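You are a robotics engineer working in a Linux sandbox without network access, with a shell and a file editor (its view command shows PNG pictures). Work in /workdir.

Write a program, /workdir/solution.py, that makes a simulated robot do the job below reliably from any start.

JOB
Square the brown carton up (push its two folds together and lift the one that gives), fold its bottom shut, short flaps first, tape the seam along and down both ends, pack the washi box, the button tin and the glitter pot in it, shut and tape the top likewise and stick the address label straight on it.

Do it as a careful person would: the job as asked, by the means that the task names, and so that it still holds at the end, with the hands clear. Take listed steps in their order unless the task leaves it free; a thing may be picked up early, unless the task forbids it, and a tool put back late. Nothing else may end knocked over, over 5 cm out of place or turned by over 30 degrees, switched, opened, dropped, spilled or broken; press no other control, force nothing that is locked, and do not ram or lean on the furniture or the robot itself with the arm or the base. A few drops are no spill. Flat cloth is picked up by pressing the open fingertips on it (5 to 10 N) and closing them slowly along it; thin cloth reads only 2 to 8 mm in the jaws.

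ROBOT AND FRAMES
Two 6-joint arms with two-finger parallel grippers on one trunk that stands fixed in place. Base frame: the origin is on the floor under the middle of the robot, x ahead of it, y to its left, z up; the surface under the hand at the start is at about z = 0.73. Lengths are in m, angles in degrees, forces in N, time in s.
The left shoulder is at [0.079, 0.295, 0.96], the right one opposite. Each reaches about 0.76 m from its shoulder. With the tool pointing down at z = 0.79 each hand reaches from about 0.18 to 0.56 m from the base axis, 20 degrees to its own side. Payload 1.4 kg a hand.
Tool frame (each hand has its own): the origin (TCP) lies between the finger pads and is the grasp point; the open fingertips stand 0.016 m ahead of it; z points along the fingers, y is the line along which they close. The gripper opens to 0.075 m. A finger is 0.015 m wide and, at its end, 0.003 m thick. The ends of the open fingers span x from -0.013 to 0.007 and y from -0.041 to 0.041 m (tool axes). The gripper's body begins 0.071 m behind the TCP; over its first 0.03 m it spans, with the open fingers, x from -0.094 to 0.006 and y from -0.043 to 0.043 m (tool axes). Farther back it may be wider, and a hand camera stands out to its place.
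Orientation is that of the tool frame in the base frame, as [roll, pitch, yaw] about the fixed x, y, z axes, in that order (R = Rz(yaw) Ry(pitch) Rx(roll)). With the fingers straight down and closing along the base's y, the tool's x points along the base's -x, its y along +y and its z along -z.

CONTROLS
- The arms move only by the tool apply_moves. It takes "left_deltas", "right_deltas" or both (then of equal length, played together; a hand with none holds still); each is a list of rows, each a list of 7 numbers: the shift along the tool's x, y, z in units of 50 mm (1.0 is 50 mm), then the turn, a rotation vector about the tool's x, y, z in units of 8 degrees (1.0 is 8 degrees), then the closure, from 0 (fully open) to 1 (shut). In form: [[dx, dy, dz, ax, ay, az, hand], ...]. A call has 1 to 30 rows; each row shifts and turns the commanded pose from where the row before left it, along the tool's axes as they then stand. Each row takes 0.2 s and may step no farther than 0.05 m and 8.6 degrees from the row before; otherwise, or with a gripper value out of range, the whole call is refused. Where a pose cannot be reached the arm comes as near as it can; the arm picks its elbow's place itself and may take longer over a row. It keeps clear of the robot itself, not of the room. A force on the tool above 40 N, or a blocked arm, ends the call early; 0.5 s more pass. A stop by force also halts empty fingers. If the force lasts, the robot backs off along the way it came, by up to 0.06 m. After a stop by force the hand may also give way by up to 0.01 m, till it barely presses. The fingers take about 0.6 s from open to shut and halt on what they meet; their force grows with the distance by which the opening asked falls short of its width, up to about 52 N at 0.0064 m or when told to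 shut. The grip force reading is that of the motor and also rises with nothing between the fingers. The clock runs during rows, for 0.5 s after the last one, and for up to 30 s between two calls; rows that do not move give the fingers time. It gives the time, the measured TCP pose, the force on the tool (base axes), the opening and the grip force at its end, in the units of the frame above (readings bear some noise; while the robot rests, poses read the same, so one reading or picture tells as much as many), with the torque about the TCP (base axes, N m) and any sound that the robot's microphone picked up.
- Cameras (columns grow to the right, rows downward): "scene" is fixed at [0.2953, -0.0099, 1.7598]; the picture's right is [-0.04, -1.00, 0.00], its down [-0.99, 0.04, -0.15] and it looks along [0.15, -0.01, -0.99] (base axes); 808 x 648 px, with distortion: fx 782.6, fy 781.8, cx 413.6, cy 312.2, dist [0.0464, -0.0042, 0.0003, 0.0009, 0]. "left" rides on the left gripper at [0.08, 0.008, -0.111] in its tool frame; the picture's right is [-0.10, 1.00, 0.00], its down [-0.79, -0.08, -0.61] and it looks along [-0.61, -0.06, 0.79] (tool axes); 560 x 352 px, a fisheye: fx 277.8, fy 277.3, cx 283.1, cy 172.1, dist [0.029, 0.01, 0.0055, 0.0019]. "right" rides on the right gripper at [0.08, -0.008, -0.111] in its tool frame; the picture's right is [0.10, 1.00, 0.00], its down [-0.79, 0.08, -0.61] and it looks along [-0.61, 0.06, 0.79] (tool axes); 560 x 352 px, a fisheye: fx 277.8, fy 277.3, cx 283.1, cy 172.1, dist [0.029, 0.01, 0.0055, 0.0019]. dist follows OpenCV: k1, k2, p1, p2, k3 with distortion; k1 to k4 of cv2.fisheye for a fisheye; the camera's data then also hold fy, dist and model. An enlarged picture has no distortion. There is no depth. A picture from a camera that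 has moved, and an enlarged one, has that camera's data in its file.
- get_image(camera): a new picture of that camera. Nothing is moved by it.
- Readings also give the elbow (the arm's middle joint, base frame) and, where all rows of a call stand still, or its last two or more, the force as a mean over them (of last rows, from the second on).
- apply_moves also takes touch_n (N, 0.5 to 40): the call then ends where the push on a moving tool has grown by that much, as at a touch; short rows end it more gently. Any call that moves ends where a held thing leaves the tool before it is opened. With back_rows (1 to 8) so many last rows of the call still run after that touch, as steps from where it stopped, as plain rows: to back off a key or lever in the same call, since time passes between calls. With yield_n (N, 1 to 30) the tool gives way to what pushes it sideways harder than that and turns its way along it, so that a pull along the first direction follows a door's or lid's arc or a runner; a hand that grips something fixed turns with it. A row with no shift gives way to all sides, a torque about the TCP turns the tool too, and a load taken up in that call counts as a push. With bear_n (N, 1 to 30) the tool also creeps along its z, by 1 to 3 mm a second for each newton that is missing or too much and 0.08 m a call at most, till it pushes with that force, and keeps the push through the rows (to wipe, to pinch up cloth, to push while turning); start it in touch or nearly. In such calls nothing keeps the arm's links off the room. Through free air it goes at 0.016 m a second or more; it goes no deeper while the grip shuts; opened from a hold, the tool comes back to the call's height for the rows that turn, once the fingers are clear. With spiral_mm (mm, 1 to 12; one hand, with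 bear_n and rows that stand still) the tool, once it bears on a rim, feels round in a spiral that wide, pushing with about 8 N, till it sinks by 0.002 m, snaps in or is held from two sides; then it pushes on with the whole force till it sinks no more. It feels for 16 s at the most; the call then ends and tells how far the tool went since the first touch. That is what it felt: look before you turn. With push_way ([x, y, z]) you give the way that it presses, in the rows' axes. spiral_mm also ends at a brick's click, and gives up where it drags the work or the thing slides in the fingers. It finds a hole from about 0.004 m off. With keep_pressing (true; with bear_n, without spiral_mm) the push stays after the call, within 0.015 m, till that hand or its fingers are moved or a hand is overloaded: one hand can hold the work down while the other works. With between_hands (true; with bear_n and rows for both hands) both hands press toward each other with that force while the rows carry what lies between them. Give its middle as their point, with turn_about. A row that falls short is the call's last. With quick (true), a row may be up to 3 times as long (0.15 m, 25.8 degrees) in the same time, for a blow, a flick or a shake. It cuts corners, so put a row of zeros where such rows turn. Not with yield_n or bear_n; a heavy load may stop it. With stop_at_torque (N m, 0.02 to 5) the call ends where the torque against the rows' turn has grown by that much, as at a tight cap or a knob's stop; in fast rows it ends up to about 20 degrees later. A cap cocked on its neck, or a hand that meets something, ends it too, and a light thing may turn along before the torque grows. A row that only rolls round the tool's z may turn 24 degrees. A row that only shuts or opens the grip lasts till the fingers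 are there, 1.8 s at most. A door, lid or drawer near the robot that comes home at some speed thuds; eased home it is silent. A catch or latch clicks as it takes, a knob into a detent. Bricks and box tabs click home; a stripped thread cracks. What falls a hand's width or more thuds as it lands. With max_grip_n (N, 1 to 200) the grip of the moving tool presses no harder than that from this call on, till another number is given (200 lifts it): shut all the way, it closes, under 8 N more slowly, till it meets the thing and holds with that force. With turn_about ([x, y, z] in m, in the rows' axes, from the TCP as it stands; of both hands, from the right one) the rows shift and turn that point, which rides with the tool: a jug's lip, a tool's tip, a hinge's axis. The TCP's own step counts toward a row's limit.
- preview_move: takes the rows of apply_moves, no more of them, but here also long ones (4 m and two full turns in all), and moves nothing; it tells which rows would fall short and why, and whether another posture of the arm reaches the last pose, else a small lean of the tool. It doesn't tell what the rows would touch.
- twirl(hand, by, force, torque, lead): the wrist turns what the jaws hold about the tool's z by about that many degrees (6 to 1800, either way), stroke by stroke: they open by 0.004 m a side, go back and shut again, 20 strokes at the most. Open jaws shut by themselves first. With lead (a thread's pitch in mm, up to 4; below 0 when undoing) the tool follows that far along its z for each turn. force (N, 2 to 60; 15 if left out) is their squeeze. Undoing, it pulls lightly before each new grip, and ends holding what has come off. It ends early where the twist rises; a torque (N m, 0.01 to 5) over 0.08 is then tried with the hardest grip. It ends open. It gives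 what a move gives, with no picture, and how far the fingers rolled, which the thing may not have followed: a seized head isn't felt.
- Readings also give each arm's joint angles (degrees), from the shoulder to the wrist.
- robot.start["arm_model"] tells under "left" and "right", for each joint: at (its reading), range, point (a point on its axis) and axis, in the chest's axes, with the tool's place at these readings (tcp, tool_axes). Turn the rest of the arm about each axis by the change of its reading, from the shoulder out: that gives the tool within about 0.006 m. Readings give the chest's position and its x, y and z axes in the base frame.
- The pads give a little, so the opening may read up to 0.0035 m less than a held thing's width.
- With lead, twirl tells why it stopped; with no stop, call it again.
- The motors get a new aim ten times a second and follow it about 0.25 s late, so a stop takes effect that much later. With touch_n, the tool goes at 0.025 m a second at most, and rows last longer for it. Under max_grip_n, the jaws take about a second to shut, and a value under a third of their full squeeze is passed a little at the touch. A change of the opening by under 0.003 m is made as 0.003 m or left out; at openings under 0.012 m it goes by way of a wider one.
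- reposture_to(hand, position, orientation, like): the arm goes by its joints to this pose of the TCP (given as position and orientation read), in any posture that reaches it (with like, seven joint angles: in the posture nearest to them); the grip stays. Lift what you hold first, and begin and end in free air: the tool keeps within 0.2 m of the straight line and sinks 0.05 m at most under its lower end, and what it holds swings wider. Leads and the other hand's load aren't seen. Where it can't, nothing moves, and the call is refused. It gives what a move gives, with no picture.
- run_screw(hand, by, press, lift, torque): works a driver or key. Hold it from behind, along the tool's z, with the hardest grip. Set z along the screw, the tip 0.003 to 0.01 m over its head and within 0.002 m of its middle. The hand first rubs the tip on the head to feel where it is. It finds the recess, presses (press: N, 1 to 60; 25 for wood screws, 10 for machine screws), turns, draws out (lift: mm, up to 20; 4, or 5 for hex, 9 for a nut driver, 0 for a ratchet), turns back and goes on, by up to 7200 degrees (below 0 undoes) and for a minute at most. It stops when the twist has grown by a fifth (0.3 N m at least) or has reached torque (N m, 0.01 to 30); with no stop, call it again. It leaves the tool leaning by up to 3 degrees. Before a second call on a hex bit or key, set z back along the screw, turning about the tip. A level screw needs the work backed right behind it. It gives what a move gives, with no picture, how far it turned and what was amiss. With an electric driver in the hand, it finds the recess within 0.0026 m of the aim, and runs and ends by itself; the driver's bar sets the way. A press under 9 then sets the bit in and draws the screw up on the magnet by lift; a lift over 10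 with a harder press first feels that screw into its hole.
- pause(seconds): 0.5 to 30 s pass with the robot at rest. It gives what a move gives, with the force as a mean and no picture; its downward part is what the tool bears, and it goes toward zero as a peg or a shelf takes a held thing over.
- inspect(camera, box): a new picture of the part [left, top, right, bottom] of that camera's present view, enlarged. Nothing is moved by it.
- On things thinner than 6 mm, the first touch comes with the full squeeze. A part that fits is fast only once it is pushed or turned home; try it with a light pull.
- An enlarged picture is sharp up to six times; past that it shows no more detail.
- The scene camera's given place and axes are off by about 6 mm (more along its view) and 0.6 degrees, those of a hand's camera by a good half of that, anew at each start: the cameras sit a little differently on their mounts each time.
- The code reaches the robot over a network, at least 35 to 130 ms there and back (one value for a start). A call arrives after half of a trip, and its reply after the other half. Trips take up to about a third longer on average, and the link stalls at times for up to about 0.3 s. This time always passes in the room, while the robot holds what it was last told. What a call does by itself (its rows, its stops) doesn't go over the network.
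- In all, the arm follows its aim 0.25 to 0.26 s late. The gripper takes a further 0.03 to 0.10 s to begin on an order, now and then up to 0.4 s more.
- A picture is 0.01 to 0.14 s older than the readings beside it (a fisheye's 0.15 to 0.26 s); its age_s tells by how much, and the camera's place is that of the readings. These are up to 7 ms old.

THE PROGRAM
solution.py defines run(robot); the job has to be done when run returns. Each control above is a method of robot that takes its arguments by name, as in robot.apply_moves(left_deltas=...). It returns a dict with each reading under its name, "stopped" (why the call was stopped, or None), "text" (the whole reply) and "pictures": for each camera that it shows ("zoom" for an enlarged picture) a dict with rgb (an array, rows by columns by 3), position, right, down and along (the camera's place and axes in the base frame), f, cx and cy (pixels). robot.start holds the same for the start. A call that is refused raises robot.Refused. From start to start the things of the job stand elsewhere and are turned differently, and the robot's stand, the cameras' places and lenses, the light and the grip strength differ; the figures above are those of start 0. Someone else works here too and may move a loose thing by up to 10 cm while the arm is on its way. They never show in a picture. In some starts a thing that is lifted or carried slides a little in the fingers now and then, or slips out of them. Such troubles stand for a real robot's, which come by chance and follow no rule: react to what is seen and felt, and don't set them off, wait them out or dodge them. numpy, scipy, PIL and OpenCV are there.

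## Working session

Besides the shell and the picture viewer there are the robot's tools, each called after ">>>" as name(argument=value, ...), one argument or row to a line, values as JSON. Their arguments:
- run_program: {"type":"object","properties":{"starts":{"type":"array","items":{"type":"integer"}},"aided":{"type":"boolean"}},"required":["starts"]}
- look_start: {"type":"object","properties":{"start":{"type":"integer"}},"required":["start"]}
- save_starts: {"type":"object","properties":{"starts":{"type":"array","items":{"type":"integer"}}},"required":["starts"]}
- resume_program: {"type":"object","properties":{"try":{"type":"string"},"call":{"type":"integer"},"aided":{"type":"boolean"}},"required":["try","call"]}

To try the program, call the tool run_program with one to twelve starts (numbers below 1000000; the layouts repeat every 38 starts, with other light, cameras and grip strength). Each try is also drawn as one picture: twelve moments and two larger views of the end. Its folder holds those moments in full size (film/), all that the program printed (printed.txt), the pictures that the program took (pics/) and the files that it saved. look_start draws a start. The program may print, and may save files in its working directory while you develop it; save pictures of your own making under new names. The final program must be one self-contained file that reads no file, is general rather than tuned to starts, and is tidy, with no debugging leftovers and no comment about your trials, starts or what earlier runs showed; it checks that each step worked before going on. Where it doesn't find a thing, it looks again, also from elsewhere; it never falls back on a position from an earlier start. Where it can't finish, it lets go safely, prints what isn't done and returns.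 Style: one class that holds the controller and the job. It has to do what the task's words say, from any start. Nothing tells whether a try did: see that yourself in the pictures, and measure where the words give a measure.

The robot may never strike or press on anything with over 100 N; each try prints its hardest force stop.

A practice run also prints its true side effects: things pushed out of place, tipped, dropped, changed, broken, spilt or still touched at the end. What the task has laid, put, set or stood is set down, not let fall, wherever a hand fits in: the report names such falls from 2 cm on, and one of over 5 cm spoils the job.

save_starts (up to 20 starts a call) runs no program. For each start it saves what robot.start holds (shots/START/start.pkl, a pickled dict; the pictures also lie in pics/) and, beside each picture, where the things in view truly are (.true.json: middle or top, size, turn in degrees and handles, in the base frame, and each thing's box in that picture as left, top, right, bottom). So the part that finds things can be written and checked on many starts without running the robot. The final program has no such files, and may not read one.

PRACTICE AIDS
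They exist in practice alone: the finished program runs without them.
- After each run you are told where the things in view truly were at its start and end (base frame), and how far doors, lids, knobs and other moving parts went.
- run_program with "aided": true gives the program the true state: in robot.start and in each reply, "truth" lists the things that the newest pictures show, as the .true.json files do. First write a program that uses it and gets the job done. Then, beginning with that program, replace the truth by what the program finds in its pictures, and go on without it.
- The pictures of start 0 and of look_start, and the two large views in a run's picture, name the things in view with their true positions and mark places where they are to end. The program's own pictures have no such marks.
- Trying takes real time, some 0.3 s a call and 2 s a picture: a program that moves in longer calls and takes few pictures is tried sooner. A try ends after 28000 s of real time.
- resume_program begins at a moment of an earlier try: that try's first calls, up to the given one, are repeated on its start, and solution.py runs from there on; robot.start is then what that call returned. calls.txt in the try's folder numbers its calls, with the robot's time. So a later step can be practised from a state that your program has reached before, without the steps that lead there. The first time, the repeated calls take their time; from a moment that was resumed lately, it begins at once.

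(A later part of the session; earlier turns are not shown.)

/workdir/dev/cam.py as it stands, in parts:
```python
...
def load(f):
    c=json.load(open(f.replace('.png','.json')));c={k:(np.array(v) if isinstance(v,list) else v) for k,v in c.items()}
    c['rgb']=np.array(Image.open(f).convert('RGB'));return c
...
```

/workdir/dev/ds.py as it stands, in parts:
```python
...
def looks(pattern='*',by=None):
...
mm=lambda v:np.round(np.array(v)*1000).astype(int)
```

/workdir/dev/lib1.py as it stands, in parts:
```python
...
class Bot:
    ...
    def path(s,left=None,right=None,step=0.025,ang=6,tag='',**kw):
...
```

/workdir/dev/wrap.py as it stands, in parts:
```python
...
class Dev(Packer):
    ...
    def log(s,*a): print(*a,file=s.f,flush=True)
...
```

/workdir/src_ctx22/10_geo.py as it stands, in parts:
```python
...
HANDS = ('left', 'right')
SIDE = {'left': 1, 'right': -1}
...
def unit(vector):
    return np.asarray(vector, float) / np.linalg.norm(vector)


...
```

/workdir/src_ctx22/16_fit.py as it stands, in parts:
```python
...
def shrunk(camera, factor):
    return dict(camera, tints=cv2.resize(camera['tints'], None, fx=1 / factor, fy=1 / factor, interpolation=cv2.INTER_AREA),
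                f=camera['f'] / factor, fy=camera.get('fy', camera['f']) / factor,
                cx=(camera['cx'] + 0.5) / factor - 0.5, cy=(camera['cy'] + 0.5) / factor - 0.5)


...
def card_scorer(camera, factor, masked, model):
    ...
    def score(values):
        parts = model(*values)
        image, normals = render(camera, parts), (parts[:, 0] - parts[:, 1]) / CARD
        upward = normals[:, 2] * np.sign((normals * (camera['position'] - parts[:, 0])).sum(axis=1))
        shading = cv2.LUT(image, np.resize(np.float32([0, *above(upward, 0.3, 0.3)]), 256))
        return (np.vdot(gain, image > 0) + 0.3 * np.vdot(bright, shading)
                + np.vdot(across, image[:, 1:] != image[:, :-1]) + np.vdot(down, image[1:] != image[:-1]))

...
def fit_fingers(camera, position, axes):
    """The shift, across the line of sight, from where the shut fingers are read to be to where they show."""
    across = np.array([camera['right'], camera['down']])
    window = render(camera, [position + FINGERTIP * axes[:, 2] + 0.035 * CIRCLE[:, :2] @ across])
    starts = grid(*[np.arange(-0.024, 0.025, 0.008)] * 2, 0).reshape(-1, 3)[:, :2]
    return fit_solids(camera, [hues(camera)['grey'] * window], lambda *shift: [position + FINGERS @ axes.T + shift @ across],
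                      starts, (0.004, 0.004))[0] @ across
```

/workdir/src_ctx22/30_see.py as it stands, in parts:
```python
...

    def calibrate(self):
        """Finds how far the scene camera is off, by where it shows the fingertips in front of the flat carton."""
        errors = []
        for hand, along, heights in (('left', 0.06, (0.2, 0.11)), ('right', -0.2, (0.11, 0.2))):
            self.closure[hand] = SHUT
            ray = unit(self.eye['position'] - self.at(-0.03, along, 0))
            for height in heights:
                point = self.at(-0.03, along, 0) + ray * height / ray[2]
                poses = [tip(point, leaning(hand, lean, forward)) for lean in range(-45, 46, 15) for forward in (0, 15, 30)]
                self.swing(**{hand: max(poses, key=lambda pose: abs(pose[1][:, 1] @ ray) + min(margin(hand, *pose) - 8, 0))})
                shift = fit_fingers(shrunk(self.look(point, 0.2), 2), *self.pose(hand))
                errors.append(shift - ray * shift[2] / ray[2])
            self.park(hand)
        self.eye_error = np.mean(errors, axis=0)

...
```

```bash
cd /workdir && for r in 141_start186 142_start213; do dev/sm $r "draw near|  ?drag |drag:mo|thing washi scene|trouble|stopped" 100; done; dev/lg2 138_start184 775 815 110
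```

```text
 thing washi scene [613 150] 0.9 err [-2 1 0] 
 draw near washi box [613 150 764] -93
 drag left [655 123 752] [-65 0 0] -90 0
448 824 drag:mo l [599 120 750] e [8 -3 -2] [-1 -2 1] F [8 -1 0] o 0 m 17 
449 824 drag:mo l [590 121 796] e [-1 -2 -6] [0 1 1] F [7 -2 -1] o 0 m 32 
 thing washi scene [551 157] 0.91 err [-3 0 0] 1 
 draw near washi box [574 137 764] 73
 drag left [615 122 752] [-61 22 0] -90 0
480 887 drag:mo l [555 141 746] e [1 -3 -6] [0 0 0] F [7 -2 -1] o 0 m 33 
481 888 drag:mo l [560 141 795] e [6 -2 -7] [-1 -1 0] F [-1 0 -2] o 0 m 33 
 thing washi scene [516 166] 0.93 err [-4 1 0] 1 
 thing washi scene [407 -385] 0.91 err [-1 -5 -8] 4
 thing washi scene [745 168] 0.88 err [0 -4 0] 
 draw near washi box [745 168 764] -63
 drag left [774 207 752] [-61 -22 0] -90 0
518 977 drag:mo l [725 184 758] e [12 0 6] [-1 -3 1] F [10 0 -1] o 0 m 19 
519 978 drag:mo l [718 182 800] e [5 -3 -2] [-1 -2 1] F [0 0 -2] o 0 m 16 
 thing washi scene [693 148] 0.85 err [0 -4 0] 
 draw near washi box [693 148 764] -55
 drag left [731 88 752] [-32 56 0] -90 0
527 999 drag:mo l [709 135 760] e [11 -9 8] [-2 -3 -1] F [8 -3 3] o 0 m 23 
528 1000 drag:mo l [703 141 799] e [5 -3 -3] [-1 -1 0] F [3 -2 -3] o 0 m 20 
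 thing washi scene [667 193] 0.88 err [0 -3 0] 
 thing washi scene [420 -365] 0.88 err [1 3 -8] 4
775 1424 park:sw l [287 283 1043] e [7 -6 3] [-1 -2 0] F [1 -1 1] o 0 m 25 
775 1424 park:sw r [9 -601 1039] e [1 -5 -1] [-1 -1 0] F [0 0 -2] o 0 m 32 
776 inspect scene [157, 134, 711, 606]
carton T [443 -120] -90 90 [90 90 90 88] err [0 5] 0.1
777 1430 slide:sw l [441 -1 869] e [-2 1 -1] [1 0 0] F [-5 3 1] o 0 m 59 
777 1430 slide:sw r [440 -240 868] e [-3 -2 -1] [-1 1 0] F [-5 2 0] o 0 m 44 
778 1431 slide:mo l [441 -8 804] e [-2 1 1] [1 1 0] F [0 1 2] o 0 m 60 
778 1431 slide:mo r [438 -233 803] e [-5 -1 0] [0 1 0] F [0 -1 2] o 0 m 47 
779 1432 slide:tr l [445 -10 803] e [2 0 0] [0 -1 0] F [0 0 2] o 0 m 59 
779 1432 slide:tr r [445 -233 801] e [1 -1 -2] [0 0 0] F [-2 0 2] o 0 m 47 
780 1433 slide:mo l [444 -33 795] e [1 14 -8] [3 0 0] F [-7 14 5] o 0 m 62 
780 1433 slide:mo r [444 -208 793] e [0 -14 -10] [-3 -1 0] F [2 -12 2] o 0 m 48 
wall 91 B [90,90,90,90] T [90,90,90,90] [0.444,-0.127,0.738] 0.0 90
781 1436 slide:th l [520 -98 804] e [5 -1 1] [-1 0 1] F [-4 2 1] o 0 m 62 
781 1436 slide:th r [359 -243 801] e [4 -1 -2] [0 0 -1] F [3 0 -2] o 0 m 21 
wall 91 B [90,90,90,90] T [90,90,90,90] [0.431,-0.179,0.738] -46.0 90
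782 1438 slide:mo l [526 -98 871] e [6 -5 2] [-2 -1 1] F [-1 0 -2] o 0 m 63 
782 1438 slide:mo r [360 -247 870] e [10 -1 0] [0 -2 -1] F [0 2 -3] o 0 m 27 
783 1441 park:sw l [288 283 1044] e [8 -6 4] [-1 -2 1] F [1 0 2] o 0 m 25 
783 1441 park:sw r [11 -601 1039] e [3 -6 -1] [-1 -1 0] F [1 1 -3] o 0 m 32 
784 inspect scene [157, 134, 711, 606]
carton T [431 -172] 44 90 [90 90 90 88] err [1 7] 0.3
785 1447 slide:sw l [324 -65 868] e [-3 0 -1] [1 1 -1] F [0 0 1] o 0 m 29 
785 1447 slide:sw r [532 -280 866] e [-3 -2 -3] [-1 1 0] F [-5 1 0] o 0 m 41 
786 1448 slide:mo l [329 -69 801] e [-4 2 -2] [1 1 0] F [1 0 2] o 0 m 30 
786 1448 slide:mo r [525 -273 801] e [-5 0 -2] [0 1 0] F [0 0 1] o 0 m 41 
787 1449 slide:tr l [334 -72 804] e [2 -2 1] [0 0 0] F [1 -1 3] o 0 m 29 
787 1449 slide:tr r [531 -273 802] e [1 -1 -1] [0 0 0] F [-3 0 1] o 0 m 41 
788 1450 slide:mo l [365 -102 809] e [6 -4 6] [-2 -1 1] F [-3 3 0] o 0 m 30 
788 1450 slide:mo r [505 -246 801] e [1 -1 -2] [0 -1 0] F [3 -2 -3] o 0 m 43 
wall 91 B [90,90,90,90] T [90,90,90,90] [0.419,-0.164,0.738] -47.0 90
789 1454 slide:th l [409 -47 812] e [10 -11 9] [-3 -2 1] F [2 -4 1] o 0 m 58 
789 1454 slide:th r [477 -305 804] e [6 -2 1] [0 -1 -1] F [-4 3 2] o 0 m 43 
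wall 91 B [90,90,90,90] T [90,90,90,90] [0.418,-0.155,0.738] -51.0 90
790 1455 slide:mo l [406 -37 873] e [8 -6 4] [-2 -2 1] F [0 -1 -3] o 0 m 62 
790 1455 slide:mo r [479 -310 866] e [7 -2 -4] [0 -1 -1] F [0 0 -2] o 0 m 42 
791 1458 park:sw l [286 283 1041] e [7 -5 1] [-1 -1 1] F [-1 0 -3] o 0 m 25 
791 1458 park:sw r [10 -599 1041] e [2 -4 1] [0 0 1] F [-1 -3 1] o 0 m 32 
792 inspect scene [157, 134, 711, 606]
carton T [418 -147] 39 90 [90 90 90 88] err [1 7] 0.3
793 1464 slide:sw l [321 -31 866] e [-3 2 -3] [1 0 -1] F [0 0 2] o 0 m 36 
793 1464 slide:sw r [508 -265 865] e [-5 -3 -5] [-1 1 0] F [-5 2 1] o 0 m 42 
794 1465 slide:mo l [325 -35 801] e [-4 3 -2] [1 1 -1] F [0 -1 3] o 0 m 36 
794 1465 slide:mo r [503 -258 800] e [-5 -1 -3] [0 1 0] F [0 -1 1] o 0 m 42 
795 1466 slide:tr l [330 -40 804] e [1 -2 1] [0 0 0] F [-1 1 2] o 0 m 36 
795 1466 slide:tr r [509 -258 802] e [1 -1 -1] [0 0 0] F [-5 0 2] o 0 m 42 
796 1467 slide:mo l [358 -73 809] e [5 -6 6] [-2 -1 0] F [-2 3 1] o 0 m 36 
796 1467 slide:mo r [485 -227 801] e [1 0 -2] [0 0 1] F [4 -2 -2] o 0 m 44 
wall 91 B [90,90,90,90] T [90,90,90,90] [0.406,-0.139,0.738] -51.0 90
797 1470 slide:th l [409 -46 813] e [10 -10 10] [-3 -1 1] F [3 -2 1] o 0 m 58 
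797 1470 slide:th r [475 -304 804] e [5 -1 1] [0 -1 -1] F [-5 3 2] o 0 m 43 
wall 91 B [90,90,90,90] T [90,90,90,90] [0.407,-0.134,0.738] -51.0 90
798 1471 slide:mo l [406 -38 873] e [8 -7 4] [-2 -1 1] F [0 -1 -2] o 0 m 61 
798 1471 slide:mo r [479 -308 867] e [7 0 -3] [0 -1 0] F [1 1 -1] o 0 m 43 
799 1475 park:sw l [285 284 1042] e [6 -5 2] [-1 -1 0] F [-1 -1 -2] o 0 m 25 
799 1475 park:sw r [10 -600 1041] e [2 -5 1] [0 0 1] F [0 -3 2] o 0 m 32 
800 inspect scene [157, 134, 711, 606]
carton T [408 -127] 39 90 [90 90 90 90] err [1 7] 0.1
801 1481 slide:sw l [311 -10 866] e [-3 2 -2] [1 0 -1] F [0 0 2] o 0 m 37 
801 1481 slide:sw r [496 -245 865] e [-5 -3 -3] [-1 1 0] F [-1 1 1] o 0 m 43 
802 1482 slide:mo l [315 -14 799] e [-3 3 -4] [1 1 -1] F [0 0 2] o 0 m 33 
802 1482 slide:mo r [490 -238 802] e [-7 0 -1] [0 1 0] F [0 0 2] o 0 m 44 
803 1483 slide:tr l [320 -20 805] e [1 -2 2] [0 0 0] F [1 -1 2] o 0 m 33 
803 1483 slide:tr r [497 -237 803] e [1 0 0] [0 0 0] F [-4 1 1] o 0 m 44 
804 1484 slide:mo l [347 -53 809] e [4 -6 6] [-2 -2 0] F [-2 4 2] o 0 m 37 
804 1484 slide:mo r [474 -208 801] e [1 -1 -2] [0 0 0] F [3 -2 -3] o 0 m 46 
wall 91 B [90,90,90,90] T [90,90,90,90] [0.396,-0.119,0.738] -51.0 90
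805 1487 slide:th l [408 -47 813] e [9 -11 10] [-3 -2 1] F [2 -4 1] o 0 m 58 
805 1487 slide:th r [477 -305 802] e [6 -1 -1] [0 -1 -1] F [-4 3 1] o 0 m 43 
wall 91 B [90,90,90,90] T [90,90,90,90] [0.397,-0.115,0.738] -52.0 90
806 1488 slide:mo l [405 -38 872] e [7 -7 4] [-2 -2 1] F [0 0 -2] o 0 m 61 
806 1488 slide:mo r [479 -310 864] e [6 -2 -4] [0 -1 -1] F [0 0 -2] o 0 m 43 
807 1492 park:sw l [286 285 1041] e [6 -3 1] [-1 -1 1] F [-1 0 -2] o 0 m 25 
807 1492 park:sw r [9 -600 1041] e [1 -4 1] [0 0 1] F [0 -1 3] o 0 m 32 
808 inspect scene [157, 134, 711, 606]
809 inspect scene [90, 131, 644, 601]
carton T [397 -108] 38 90 [90 90 90 88] err [1 8] 0.2
810 1499 slide:sw l [303 11 866] e [-2 2 -3] [1 0 -1] F [0 0 2] o 0 m 32 
810 1499 slide:sw r [484 -229 867] e [-4 -5 -2] [-1 1 0] F [-1 0 3] o 0 m 45 
811 1500 slide:mo l [306 7 799] e [-4 3 -4] [1 1 -1] F [1 0 2] o 0 m 28 
811 1500 slide:mo r [478 -219 802] e [-6 0 -1] [0 1 0] F [0 -1 2] o 0 m 45 
812 1501 slide:tr l [311 1 805] e [2 -3 2] [-1 -1 0] F [0 0 2] o 0 m 28 
812 1501 slide:tr r [484 -219 803] e [0 0 0] [0 0 0] F [-3 0 2] o 0 m 45 
813 1502 slide:mo l [338 -32 809] e [5 -6 6] [-2 -2 0] F [-1 2 1] o 0 m 37 
813 1502 slide:mo r [462 -190 802] e [1 -1 -1] [0 0 0] F [4 -2 -2] o 0 m 48 
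wall 91 B [90,90,90,90] T [90,90,90,90] [0.386,-0.1,0.738] -52.0 90
814 1506 slide:th l [409 -47 812] e [10 -11 9] [-3 -2 1] F [3 -3 1] o 0 m 58 
814 1506 slide:th r [476 -305 803] e [5 -2 0] [0 -1 -1] F [-3 2 1] o 0 m 43 
wall 91 B [90,90,90,90] T [90,90,90,90] [0.385,-0.097,0.738] -52.0 90
815 1507 slide:mo l [405 -39 875] e [8 -8 5] [-2 -2 1] F [-1 0 -2] o 0 m 61 
815 1507 slide:mo r [478 -310 866] e [6 -2 -4] [0 -1 -1] F [0 0 -2] o 0 m 43 
```

```bash
cd /workdir && cat > dev/squeeze.py <<'E'
import re,glob,sys,numpy as np
for run in sorted(glob.glob('/workdir/runs/'+sys.argv[1]+'_*')):
    try: L=[l for l in open(run+'/log.txt') if ' slide:' in l]
    except: continue
    v=lambda l:[np.array(x.split(),float) for x in re.findall(r'\[([-\d ]+)\]',l)]
    o=[]
    for i,l in enumerate(L):
        if 'slide:tr r' in l and i+2<len(L):
            a,b=v(L[i+1]),v(L[i+2]);u=(a[0]-b[0])*[1,1,0];u/=np.linalg.norm(u);o.append(int(round((a[1]-b[1])@u)))
    if o: print(run[14:],len(o),sorted(o)[:5],int(np.median(o)),max(o))
E
python3 dev/squeeze.py '13[168]'
```

```text
131_start171 7 [14, 15, 16, 24, 28] 24 29
131_start172 11 [18, 18, 18, 19, 21] 23 30
131_start173 12 [22, 22, 22, 23, 23] 25 27
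131_start174 13 [13, 14, 14, 15, 16] 16 28
131_start176 15 [18, 18, 19, 19, 21] 21 30
131_start177 10 [8, 9, 10, 10, 11] 11 23
131_start178 12 [10, 15, 16, 18, 18] 21 29
131_start179 13 [5, 9, 9, 10, 10] 12 28
131_start180 15 [20, 20, 21, 22, 22] 25 30
131_start181 12 [17, 17, 18, 19, 19] 22 29
131_start182 14 [15, 16, 16, 16, 17] 18 26
131_start183 12 [14, 14, 15, 15, 16] 19 28
136_start175 7 [15, 15, 17, 21, 23] 21 27
136_start184 10 [-1, 27, 29, 29, 29] 29 35
136_start185 12 [13, 14, 14, 15, 16] 19 28
136_start186 8 [10, 10, 10, 10, 11] 10 26
136_start189 12 [13, 15, 16, 19, 19] 23 28
136_start193 7 [13, 13, 13, 14, 14] 14 28
136_start196 12 [0, 3, 5, 6, 7] 13 21
136_start197 15 [20, 20, 21, 22, 23] 24 34
136_start198 13 [17, 17, 17, 18, 18] 20 28
136_start199 13 [21, 21, 22, 23, 24] 25 29
136_start200 13 [13, 15, 15, 16, 18] 22 28
136_start213 7 [15, 15, 15, 15, 17] 15 23
138_start175 14 [13, 15, 15, 15, 15] 17 26
138_start184 23 [-7, -6, -6, -6, -6] 22 38
138_start186 14 [4, 11, 12, 12, 13] 16 27
138_start193 13 [12, 12, 13, 13, 14] 15 28
138_start196 5 [-2, 2, 3, 7, 23] 3 23
138_start201 15 [7, 10, 10, 11, 11] 13 28
138_start202 11 [15, 17, 18, 20, 22] 23 27
138_start203 14 [14, 17, 18, 19, 19] 20 29
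138_start204 15 [7, 12, 13, 13, 15] 16 25
138_start213 7 [15, 15, 17, 24, 25] 24 28
138_start218 14 [20, 20, 21, 22, 22] 26 29
138_start225 15 [15, 16, 16, 18, 18] 23 29
```

```bash
cd /workdir && cat > tmp/v.py <<'E'
exec(open('/workdir/dev/ds.py').read())
import re
for run in sorted(glob.glob('/workdir/runs/13[168]_*')):
    L=open(run+'/log.txt').read().split('\n');z={}
    for i,l in enumerate(L):
        m=re.match(r' *(\d+) \d+ plant:sh (.) \[([-\d ]+)\]',l)
        if m and int(m[1])<130 and 'plant' not in L[i+1] and 'plant' not in L[i+2]: z.setdefault(m[2],[]).append(int(m[3].split()[2])-730)
    print(run[14:],z,[l.strip() for l in L if ' eye ' in l][0][:24])
E
python3 tmp/v.py
```

```text
131_start171 {'r': [14, 2], 'l': [9]} eye [0 0 0] edge 0.35200
131_start172 {'r': [14, 0], 'l': [1]} eye [-4  4  0] edge 0.24
131_start173 {'r': [13, 4], 'l': [-2]} eye [5 1 0] edge 0.20800
131_start174 {'r': [12, -2], 'l': [3]} eye [10 -1  0] edge 0.35
131_start176 {'l': [5], 'r': [0]} eye [ 4 -6  0] edge 0.25
131_start177 {'r': [16, -4], 'l': [10]} eye [3 0 0] edge 0.30800
131_start178 {'r': [10, 2], 'l': [2]} eye [-15  12   0] edge 0
131_start179 {'r': [11, 8], 'l': [13]} eye [5 8 0] edge 0.30800
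131_start180 {'r': [16, -2], 'l': [-2]} eye [4 9 0] edge 0.30000
131_start181 {'r': [16, -4], 'l': [11]} eye [15 -2  0] edge 0.26
131_start182 {'r': [14, -1], 'l': [0]} eye [-2  5  0] edge 0.29
131_start183 {'r': [13, 5], 'l': [8]} eye [5 2 0] edge 0.30800
136_start175 {'r': [9, -1], 'l': [9]} eye [9 5 0] edge 0.30800
136_start184 {'r': [12, 0], 'l': [-10]} eye [-4 -8  0] edge 0.24
136_start185 {'r': [12, -2], 'l': [9]} eye [8 2 0] edge 0.35200
136_start186 {'r': [12, -3], 'l': [10]} eye [ 5 -1  0] edge 0.30
136_start189 {'r': [12, 0], 'l': [10]} eye [15 12  0] edge 0.21
136_start193 {'r': [10, -1], 'l': [7]} eye [-2  1  0] edge 0.34
136_start196 {'r': [10, -7], 'l': [16]} eye [ 5 -7  0] edge 0.35
136_start197 {'r': [13, 9], 'l': [-2]} eye [ -8 -10   0] edge 0
136_start198 {'r': [12, -2], 'l': [-3]} eye [-5 -7  0] edge 0.34
136_start199 {'r': [15, -3], 'l': [-1, 0]} eye [8 8 0] edge 0.35200
136_start200 {'r': [9, 1], 'l': [-1]} eye [  1 -12   0] edge 0
136_start213 {'r': [10, 2], 'l': [7]} eye [ 13 -12   0] edge 0
138_start175 {'r': [10, 1], 'l': [8]} eye [8 6 0] edge 0.30800
138_start184 {'r': [12, 0], 'l': [-9]} eye [-5 -8  0] edge 0.24
138_start186 {'r': [13, -3], 'l': [13]} eye [ 5 -1  0] edge 0.30
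138_start193 {'r': [10, 1], 'l': [7]} eye [-2  1  0] edge 0.34
138_start196 {'r': [9, -7], 'l': [13]} eye [ 5 -7  0] edge 0.35
138_start201 {'r': [10, 1], 'l': [9]} eye [-7 10  0] edge 0.24
138_start202 {'r': [9, 11], 'l': [-6]} eye [17  8  0] edge 0.26
138_start203 {'r': [10, 1], 'l': [-1]} eye [-1 -7  0] edge 0.25
138_start204 {'r': [8, 0], 'l': [-1]} eye [ 3 -1  0] edge 0.35
138_start213 {'r': [10, 4], 'l': [8]} eye [ 13 -12   0] edge 0
138_start218 {'r': [16, -1], 'l': [-1]} eye [ 6 -3  0] edge 0.30
138_start225 {'r': [13, -1], 'l': [6]} eye [-3  7  0] edge 0.29
```

```bash
cd /workdir && export OMP_NUM_THREADS=1 && sed -n '/^def fit_fingers/,/^def /p' src/16_fit.py; sed -n '/^def fit_solids/,/^def /p' src/16_fit.py; cat > tmp/v.py <<'E'
exec(open('/workdir/dev/ds.py').read())
from multiprocessing import Pool
def one(run):
    o=[]
    for d in looks(os.path.basename(run),'calibrate'):
        h='left' if len(o)<2 else 'right';p,R=d['pose'][h];c=d['camera'];ray=unit(c['position']-p)
        s=fit_fingers(shrunk(c,2),p,R);o.append((h,p,R,ray,s))
    return os.path.basename(run),o
R=dict(Pool(2).map(one,sorted(glob.glob('/workdir/data/13[168]_*'))))
pickle.dump(R,open('/workdir/tmp/cal.pkl','wb'))
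for k,o in R.items():
    print(k.replace('_start','/'),*[f"{h[0]}{np.degrees(np.arcsin(-SIDE[h]*A[1,2])):3.0f} {mm(s-r*s[2]/r[2])[:2]}".replace('[ ','[') for h,p,A,r,s in o],np.round(o[0][3][:2],2))
E
python3 tmp/v.py
```

```text
def fit_fingers(camera, position, axes):
    """The shift, across the line of sight, from where the shut fingers are read to be to where they show."""
    across = np.array([camera['right'], camera['down']])
    window = render(camera, [position + FINGERTIP * axes[:, 2] + 0.035 * CIRCLE[:, :2] @ across])
    starts = grid(*[np.arange(-0.024, 0.025, 0.008)] * 2, 0).reshape(-1, 3)[:, :2]
    return fit_solids(camera, [hues(camera)['grey'] * window], lambda *shift: [position + FINGERS @ axes.T + shift @ across],
                      starts, (0.004, 0.004))[0] @ across
def fit_solids(camera, gains, model, starts, strides):
    """The values at which each of a model's parts best covers its gain, and the mean gain under them."""
    def score(values):
        image = render(camera, model(*values))
        return sum(np.vdot(gain, image == number) for number, gain in enumerate(gains, 1))

    values = climb(score, [climb(score, starts, strides)], np.array(strides) / 3)
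    return values, score(values) / (np.count_nonzero(render(camera, model(*values))) + 50)


def fit_thing(camera, name, near, reach, inside=False):
131/171 l 42 [1 6] l 42 [3 5] r 42 [-2 -6] r 38 [-4 -6] [-0.19 -0.14]
131/172 l 42 [-8 -1] l 42 [-4  3] r-43 [-1  7] r-46 [-2  6] [-0.16 -0.66]
131/173 l 44 [1 -1] l 42 [5 0] r-44 [9 1] r-45 [7 3] [-0.17 -0.55]
131/174 l 43 [8 4] l 44 [10  7] r 44 [12 -6] r 44 [11 -8] [-0.14  0.08]
131/176 l 44 [3 -5] l 43 [4 -5] r 44 [5 -6] r 43 [3 -7] [-0.21 -0.13]
131/177 l 44 [-3  6] l 44 [-3  6] r 44 [9 -6] r 43 [7 -6] [-0.19 -0.18]
131/178 l-24 [-13  10] l-36 [-13  12] r 44 [-17  14] r 45 [-17  14] [-0.08  0.38]
131/179 l 44 [7 16] l 44 [9 20] r 42 [3 -1] r 43 [2 -2] [-0.19  0.24]
131/180 l 42 [-4  6] l 43 [1 9] r-44 [9 12] r-44 [8 11] [-0.16 -0.63]
131/181 l 44 [11  0] l 43 [13  1] r 42 [19 -4] r 42 [16 -5] [-0.1  -0.11]
131/182 l-24 [-5  5] l-25 [-3  8] r 44 [-1  1] r 45 [0 3] [-0.03  0.32]
131/183 l 42 [4 5] l 42 [5 7] r 42 [8 -1] r 38 [5 -1] [-0.15 -0.22]
136/175 l 44 [8 10] l 44 [10 12] r 42 [9 0] r 42 [7 -2] [-0.19  0.08]
136/184 l 44 [-11 -12] l 44 [-9 -11] r 44 [3 -4] r 43 [0 -6] [-0.17 -0.21]
136/185 l 43 [6 5] l 44 [9 9] r 44 [9 -3] r 44 [8 -5] [-0.07  0.16]
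136/186 l 44 [3 9] l 44 [3 9] r 42 [ 8 -11] r 38 [ 6 -11] [-0.16 -0.15]
136/189 l 44 [13  6] l 43 [16  8] r-44 [17 17] r-44 [15 17] [-0.35 -0.71]
136/193 l 44 [-2  2] l 44 [0 3] r-44 [-1  0] r-44 [-4 -1] [-0.21 -0.21]
136/196 l 42 [7 -7] l 44 [8 -2] r-44 [ 2 -10] r-44 [2 -9] [-0.09 -0.65]
136/197 l 44 [-10 -10] l 44 [-8 -9] r 42 [-6 -9] r 42 [-7 -12] [-0.11  0.03]
136/198 l 43 [-7 -1] l 44 [-5 -1] r 44 [-3 -13] r 43 [-7 -14] [-0.08  0.08]
136/199 l 44 [4 8] l 44 [5 9] r 42 [12  8] r 42 [11  8] [-0.12 -0.21]
136/200 l-24 [ 1 -12] l-26 [ 3 -11] r 44 [-1 -13] r 45 [-1 -13] [-0.19  0.26]
136/213 l 42 [13 -9] l 45 [17 -7] r 42 [14 -16] r 38 [10 -16] [-0.17 -0.2 ]
138/175 l 44 [8 11] l 44 [10 12] r 42 [9 1] r 42 [6 -2] [-0.19  0.08]
138/184 l 44 [-11 -12] l 44 [-9 -11] r 44 [2 -5] r 43 [0 -5] [-0.17 -0.21]
138/186 l 44 [3 10] l 44 [4 8] r 42 [ 8 -11] r 38 [ 5 -12] [-0.16 -0.15]
138/193 l 44 [-2  3] l 44 [0 3] r-43 [-1  0] r-44 [-4  0] [-0.21 -0.21]
138/196 l 42 [7 -6] l 44 [7 -2] r-44 [2 -9] r-44 [2 -9] [-0.09 -0.65]
138/201 l 44 [-6 10] l 44 [-7 12] r-43 [-7 11] r-43 [-8  8] [-0.12 -0.3 ]
138/202 l 44 [11 12] l 44 [16 12] r 42 [22  4] r 42 [19  4] [-0.19 -0.21]
138/203 l 43 [-2 -5] l 44 [0 -1] r 44 [ 0 -11] r 44 [-1 -12] [-0.16  0.22]
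138/204 l 42 [2 6] l 42 [2 7] r 44 [4 -8] r 43 [ 2 -10] [-0.26 -0.24]
138/213 l 42 [13 -9] l 45 [16 -7] r 42 [14 -16] r 38 [10 -17] [-0.17 -0.2 ]
138/218 l-12 [2 -9] l-13 [5 -5] r 42 [9 0] r 43 [9 0] [-0.09  0.28]
138/225 l 43 [-3 12] l 44 [-1 13] r 44 [-3  3] r 45 [-4  1] [-0.04  0.1 ]
```

```bash
cd /workdir && cat > tmp/v.py <<'E'
exec(open('/workdir/dev/ds.py').read())
import re
C=pickle.load(open('/workdir/tmp/cal.pkl','rb'));D=[]
v=lambda l:[np.array(x.split(),float) for x in re.findall(r'\[([-\d ]+)\]',l)]
for k,o in C.items():
    L=open(f'/workdir/runs/{k}/log.txt').read().split('\n');z={}
    for i,l in enumerate(L):
        m=re.match(r' *(\d+) \d+ plant:sh (.) \[([-\d ]+)\]',l)
        if m and int(m[1])<130 and 'plant' not in L[i+1] and 'plant' not in L[i+2]: z[m[2]]=int(m[3].split()[2])-730
    L=[l for l in L if ' slide:' in l];q=[]
    for i,l in enumerate(L):
        if 'slide:tr r' in l and i+2<len(L):
            a,b=v(L[i+1]),v(L[i+2]);u=(a[0]-b[0])*[1,1,0];n=np.linalg.norm(u);u/=n
            if abs(u[0])<.35 and n>200: q.append((a[1]-b[1])@u)
    off={h:np.mean([1000*s-r*(1000*s[2]+z[h[0]])/r[2] for H,p,A,r,s in o if H==h],0) for h in HANDS}
    D.append([np.median(q),z['l'],z['r'],*(off['left']-off['right'])[:2]])
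D=np.array(D);print(D.mean(0),D.std(0))
for cols in([1],[1,2],[4],[1,2,4]):
    A=np.c_[np.ones(len(D)),D[:,cols]];w=np.linalg.lstsq(A,D[:,0],rcond=None)[0];print(cols,w,(D[:,0]-A@w).std())
E
python3 tmp/v.py; cat src/50_tape.py
```

```text
[16.865  4.333  0.222 -0.982  6.906] [5.057 6.429 3.787 5.533 8.633]
[1] [19.611 -0.634] 2.997229264507818
[1, 2] [19.666 -0.644 -0.053] 2.9913206102855145
[4] [20.203 -0.483] 2.8571102874207823
[1, 2, 4] [20.471 -0.354 -0.013 -0.299] 2.359916895227862

    # The tape gun

    def gun_grasp(self, gun, hold, up=0, back=0):
        """The pose that holds the lying gun by its handle. hold gives the tool's axes in those of the gun."""
        return gun.handle + turn(Z, gun.yaw) @ (GUN_GRIP - back * X) + up * Z, turn(Z, gun.yaw) @ hold

    def best_hold(self, *places, back=0):
        """A hold with which the right hand reaches the gun at each of these places, or None."""
        def worth(hold):
            poses = [self.gun_grasp(place, hold, up, back) for place in places for up in (0, 0.08)]
            return min(min(margin('right', *pose), 500 * clearance(*pose, self.others()), 8) for pose in poses)

        leans = (25, 10, 35, -5, -20, -33, -45)[:7 if back else 5]
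        hold = max((turn(Y, -lean) @ turn(Z, roll) @ DOWN for roll in (0, 180) for lean in leans), key=worth)
        return hold if worth(hold) > 0 else None

    def gun_lies_at(self, place):
        return (np.linalg.norm(self.gun.handle - place.handle) < 0.03 and abs(wrap(self.gun.yaw - place.yaw)) < 12
                and self.gun.stance == place.stance)

    def grip_gun(self, hold, back=0, force=200):
        """Closes the fingers on the gun's handle, so far back from the usual spot."""
        expected = self.gun
        self.closure['right'] = OPEN
        self.travel('right', *self.gun_grasp(expected, hold, 0.08, back))
        self.trim('right')
        seen = fit_gun(self.glance('right'), expected)
        self.gun = seen or expected
        if not (seen and self.gun_lies_at(expected)):
            raise InterruptedError('the tape gun is not where it was')
        self.gun_home = self.gun_home or seen
        self.move(0.015, right=[self.gun_grasp(seen, hold, up, back) for up in (0.05, self.gun_rest.handle[2] - seen.handle[2])])
        self.grip(force, right=SHUT)
        if abs(self.now['right_opening'] - HANDLE_WIDTH) > 0.006:
            self.grip(right=OPEN)
            raise InterruptedError('the fingers missed the handle of the tape gun')

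    def take_gun(self, hold):
        self.grip_gun(hold)
        self.hold, self.load['right'] = hold, (hold.T @ (GUN_MIDDLE - GUN_GRIP), GUN_WEIGHT * Z)
        self.shift(0.015, right=0.05 * Z)

    def skim(self, pose):
        """Carries the gun to a pose by the arm's joints, low over the table and without swinging out to the left."""
        outline = (GUN_OUTLINE - GUN_GRIP) @ self.hold
        way = [tool_pose('right', angles) for angles in np.linspace(*(joints('right', *end)[0] for end in (self.goal['right'], pose)), 7)]
        bounds = np.array([(0, position[1] + (outline @ axes[1]).max(), position[2] + (outline @ axes[2]).min()) for position, axes in way])
        wanted = np.linspace(bounds[0], bounds[-1], 7)
        wanted[1:-1, 1] = np.minimum(bounds[1:-1, 1], wanted[:, 1].max() - 0.015)
        self.sag['right'] = 0 * Z, np.eye(3)
        self.move(0.045, 8, right=[(position + shift, axes) for (position, axes), shift in zip(way, wanted - bounds)][1:])

    def lay_gun(self, place):
        self.pivot['right'] = FINGERTIP * Z
        self.skim(self.gun_grasp(place, self.hold, 0.045))
        self.trim('right')
        self.move(0.008, right=self.gun_grasp(place, self.hold, 0.005))
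        self.load['right'] = 0 * Z, 0 * Z
        self.move(0.004, 2, right=self.gun_grasp(place, self.hold))
        self.grip(right=OPEN)
        self.gun, self.hold = place, None
        self.shift(right=0.12 * Z)

    def turn_gun_over(self, hold):
        """Lifts the gun loosely by the end of its handle till it hangs, and lowers it onto its other side."""
        def propped(nose, angle, up=0):
            return self.gun_grasp(self.gun_rest, other, 0.25 * sin(angle) + up, 0.27 * cos(angle) - nose)

        other = CARRYING_HOLD if hold[0, 0] > 0 else TAPING_HOLD
        self.grip_gun(hold, HANDLE_END, 15)
        position, axes = self.goal['right']
        inward = flat(BASE['right'] - position)
        self.move(0.012, right=(position + 0.29 * Z + inward * max(1 - 0.4 / np.linalg.norm(inward), 0), axes))
        self.swing(right=propped(0.05, 90, 0.04))
        self.wait(2)
        self.move(0.01, right=[propped(*stage) for stage in ((0.05, 90), (0.05, 70), (0.05, 50), (0.07, 35), (0.14, 15), (0.205, 0))])
        self.grip(right=OPEN)
        self.gun = self.gun_rest
        self.lift(0.12, 'right')

    def draw_gun(self):
        """Presses on the gun's roll, and tips the gun over where it stands on edge or else draws it into reach."""
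        roll, plate = gun_point(self.gun, GUN_ROLL), -gun_axes(self.gun)[:, 2]
        if abs(plate[2]) < 0.5:
            by = 0.08 * plate * (1 if roll[0] + 0.15 * plate[0] > self.edge and distance(roll + 0.12 * plate, self.things['leaflet']) else -1)
            self.drag('right', roll + ROLL_RADIUS * Z, by, 0, 5)
        else:
            by = np.array([max(0.36 - self.gun.handle[0], self.edge + 0.08 - roll[0]), -0.6 - self.gun.handle[1], 0])
            self.drag('right', roll + 0.025 * Z, by, 0, 16)
        self.gun = self.gun._replace(handle=self.gun.handle + by)

    def bring_gun(self, place):
        """Sees to it that the gun lies at a place, the right way up."""
        def carry():
            if self.gun.stance == 'flat' and (hold := self.best_hold(self.gun, place)) is not None:
                self.take_gun(hold)
                self.lay_gun(place)
            elif self.gun.stance == 'flipped' and (hold := self.best_hold(self.gun, back=HANDLE_END)) is not None:
                self.turn_gun_over(hold)
            else:
                self.draw_gun()

        def there():
            self.find_gun()
            return self.gun_lies_at(place)

        if not there():
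            self.insist('moving the tape gun', carry, there, 10)

    def roller_at(self, across, along, up):
        """The tool pose that puts the middle of the hanging gun's roller at a point by the seam."""
        gun = turn(Z, self.yaw) @ turn(X, 20) @ axes_from(-X, -Z)
        return self.at(across, along, up) + gun @ (GUN_GRIP - ROLLER), gun @ TAPING_HOLD

    def hold_down(self):
        """Presses both long flaps shut under the open left fingers, and looks how far the carton has swayed."""
        axes = slanting('left', 48, -1, self.yaw) @ turn(Z, 180)
        self.closure['left'] = OPEN
        self.swing(left=tip(self.at(0, 0.07, 0.1), axes), right=PARKED['right'])
        self.move(left=tip(self.at(0, 0.07, 0.06), axes))
        self.trim('left')
        self.move(0.008, left=tip(self.at(0, 0.07, 0.03), axes))
        self.move(0.008, left=(*tip(self.at(0, 0.07, 0), axes), -8 * Z))
        self.bear_down(21, 'left')
        self.middle, self.yaw = fit_held_carton(self.look(self.middle, 0.45), self.middle, self.yaw, self.level)

    def roller_reading(self):
        """Where the roller is read to be, from the middle of the carton's rim."""
        return (self.tip_of('right') - self.middle) @ turn(Z, self.yaw)

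    def roll(self, along, up, inward=0, down=0, step=0.005):
        """Takes the roller to a point, pushing with these forces, and steers it back toward its track."""
        push = inward * turn(Z, self.yaw) @ Y - down * Z
        self.move(step, right=(*self.roller_at(self.track + self.steer, along, up), push))
        self.steer += 0.4 * (self.track - self.roller_reading()[0]) * (inward > 0)

    def roll_up_end(self):
        """Rolls up the carton's end and over its edge. Returns where along the seam the roller met the end."""
        end = -HALF_LENGTH - ROLLER_RADIUS
        self.skim(self.roller_at(0, end - 0.05, TABLE + 0.05 - self.level))
        self.move(right=self.roller_at(self.track, end - 0.035, -0.058))
        self.trim('right')
        self.steer = -0.003
        self.roll(end, -0.058, 12, step=0.008)
        self.roll(end, -0.024, 12)
        end = self.roller_reading()[1] - 0.011
        for up in np.arange(-0.014, 0.025, 0.006):
            self.roll(end, up, 9)
            if self.roller_reading()[1] > end + 0.028:
                return end
        raise InterruptedError('the roller did not get over the edge')

    def roll_along_seam(self, end):
        """Presses the roller onto the seam, rolls it back nearly to the edge and then on past the middle."""
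        self.steer = 0.007
        self.roll(end + 0.035, self.roller_reading()[2], step=0.012)
        self.roll(end + 0.035, ROLLER_RADIUS - 0.004, 3, 12, 0.008)
        top = np.clip(self.roller_reading()[2], 0, 0.02) - 0.004
        for along in np.arange(0.027, 0.005, -0.005):
            if self.roller_reading()[1] > end + 0.03:
                self.roll(end + along, top, 3, 12)
        for along in np.linspace(end + 0.06, 0.025, 4):
            self.steer -= 0.003
            self.roll(along, top, 3, 12, 0.007)
            if self.lag('right')[2] < -0.012:
                raise InterruptedError('the roller ran off the carton')

    def tape_half(self):
        """Rolls tape up the right end of the carton and along the seam past the middle, then tears it off."""
        self.hold_down()
        self.take_gun(TAPING_HOLD)
        self.pivot['right'] = TAPING_HOLD.T @ (ROLLER - GUN_GRIP)
        self.roll_along_seam(self.roll_up_end())
        self.move(0.015, right=[(*self.roller_at(0, 0.02, 0.04), 0 * Z), self.roller_at(0, -0.02, 0.1)])
        self.move(right=[self.roller_at(0, -HALF_LENGTH - aside, up) for aside, up in (
            (-0.06, 0.045), (0.03, 0.045), (0.062, 0), (0.062, TABLE + 0.05 - self.level))])
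        self.lay_gun(self.gun_rest)
        self.lift(0.1, 'left')

    def taped_share(self, camera, start, end):
        """How much of a stretch shows tape. It is measured from the carton's right edge: down the end below zero, else along the seam."""
        way = np.arange(start, end, 0.002)
        points = grid(np.arange(-0.06, 0.061, 0.002), np.maximum(way, 0) - HALF_LENGTH, np.minimum(way, 0))
        return tape_cover(camera, self.middle + points @ turn(Z, self.yaw).T)

    def half_taped(self):
        """Whether tape runs without a gap up the right end and along the shut seam to its middle."""
        scene = self.find_carton()
        side = self.peek('right', self.at(0, -HALF_LENGTH, -0.01), self.at(-0.01, -HALF_LENGTH - 0.16, 0.11))
        return (self.taped_share(side, -0.036, 0.026) > 0.92
                and max(self.taped_share(camera, 0.015, HALF_LENGTH) for camera in (side, scene)) > 0.95)
```

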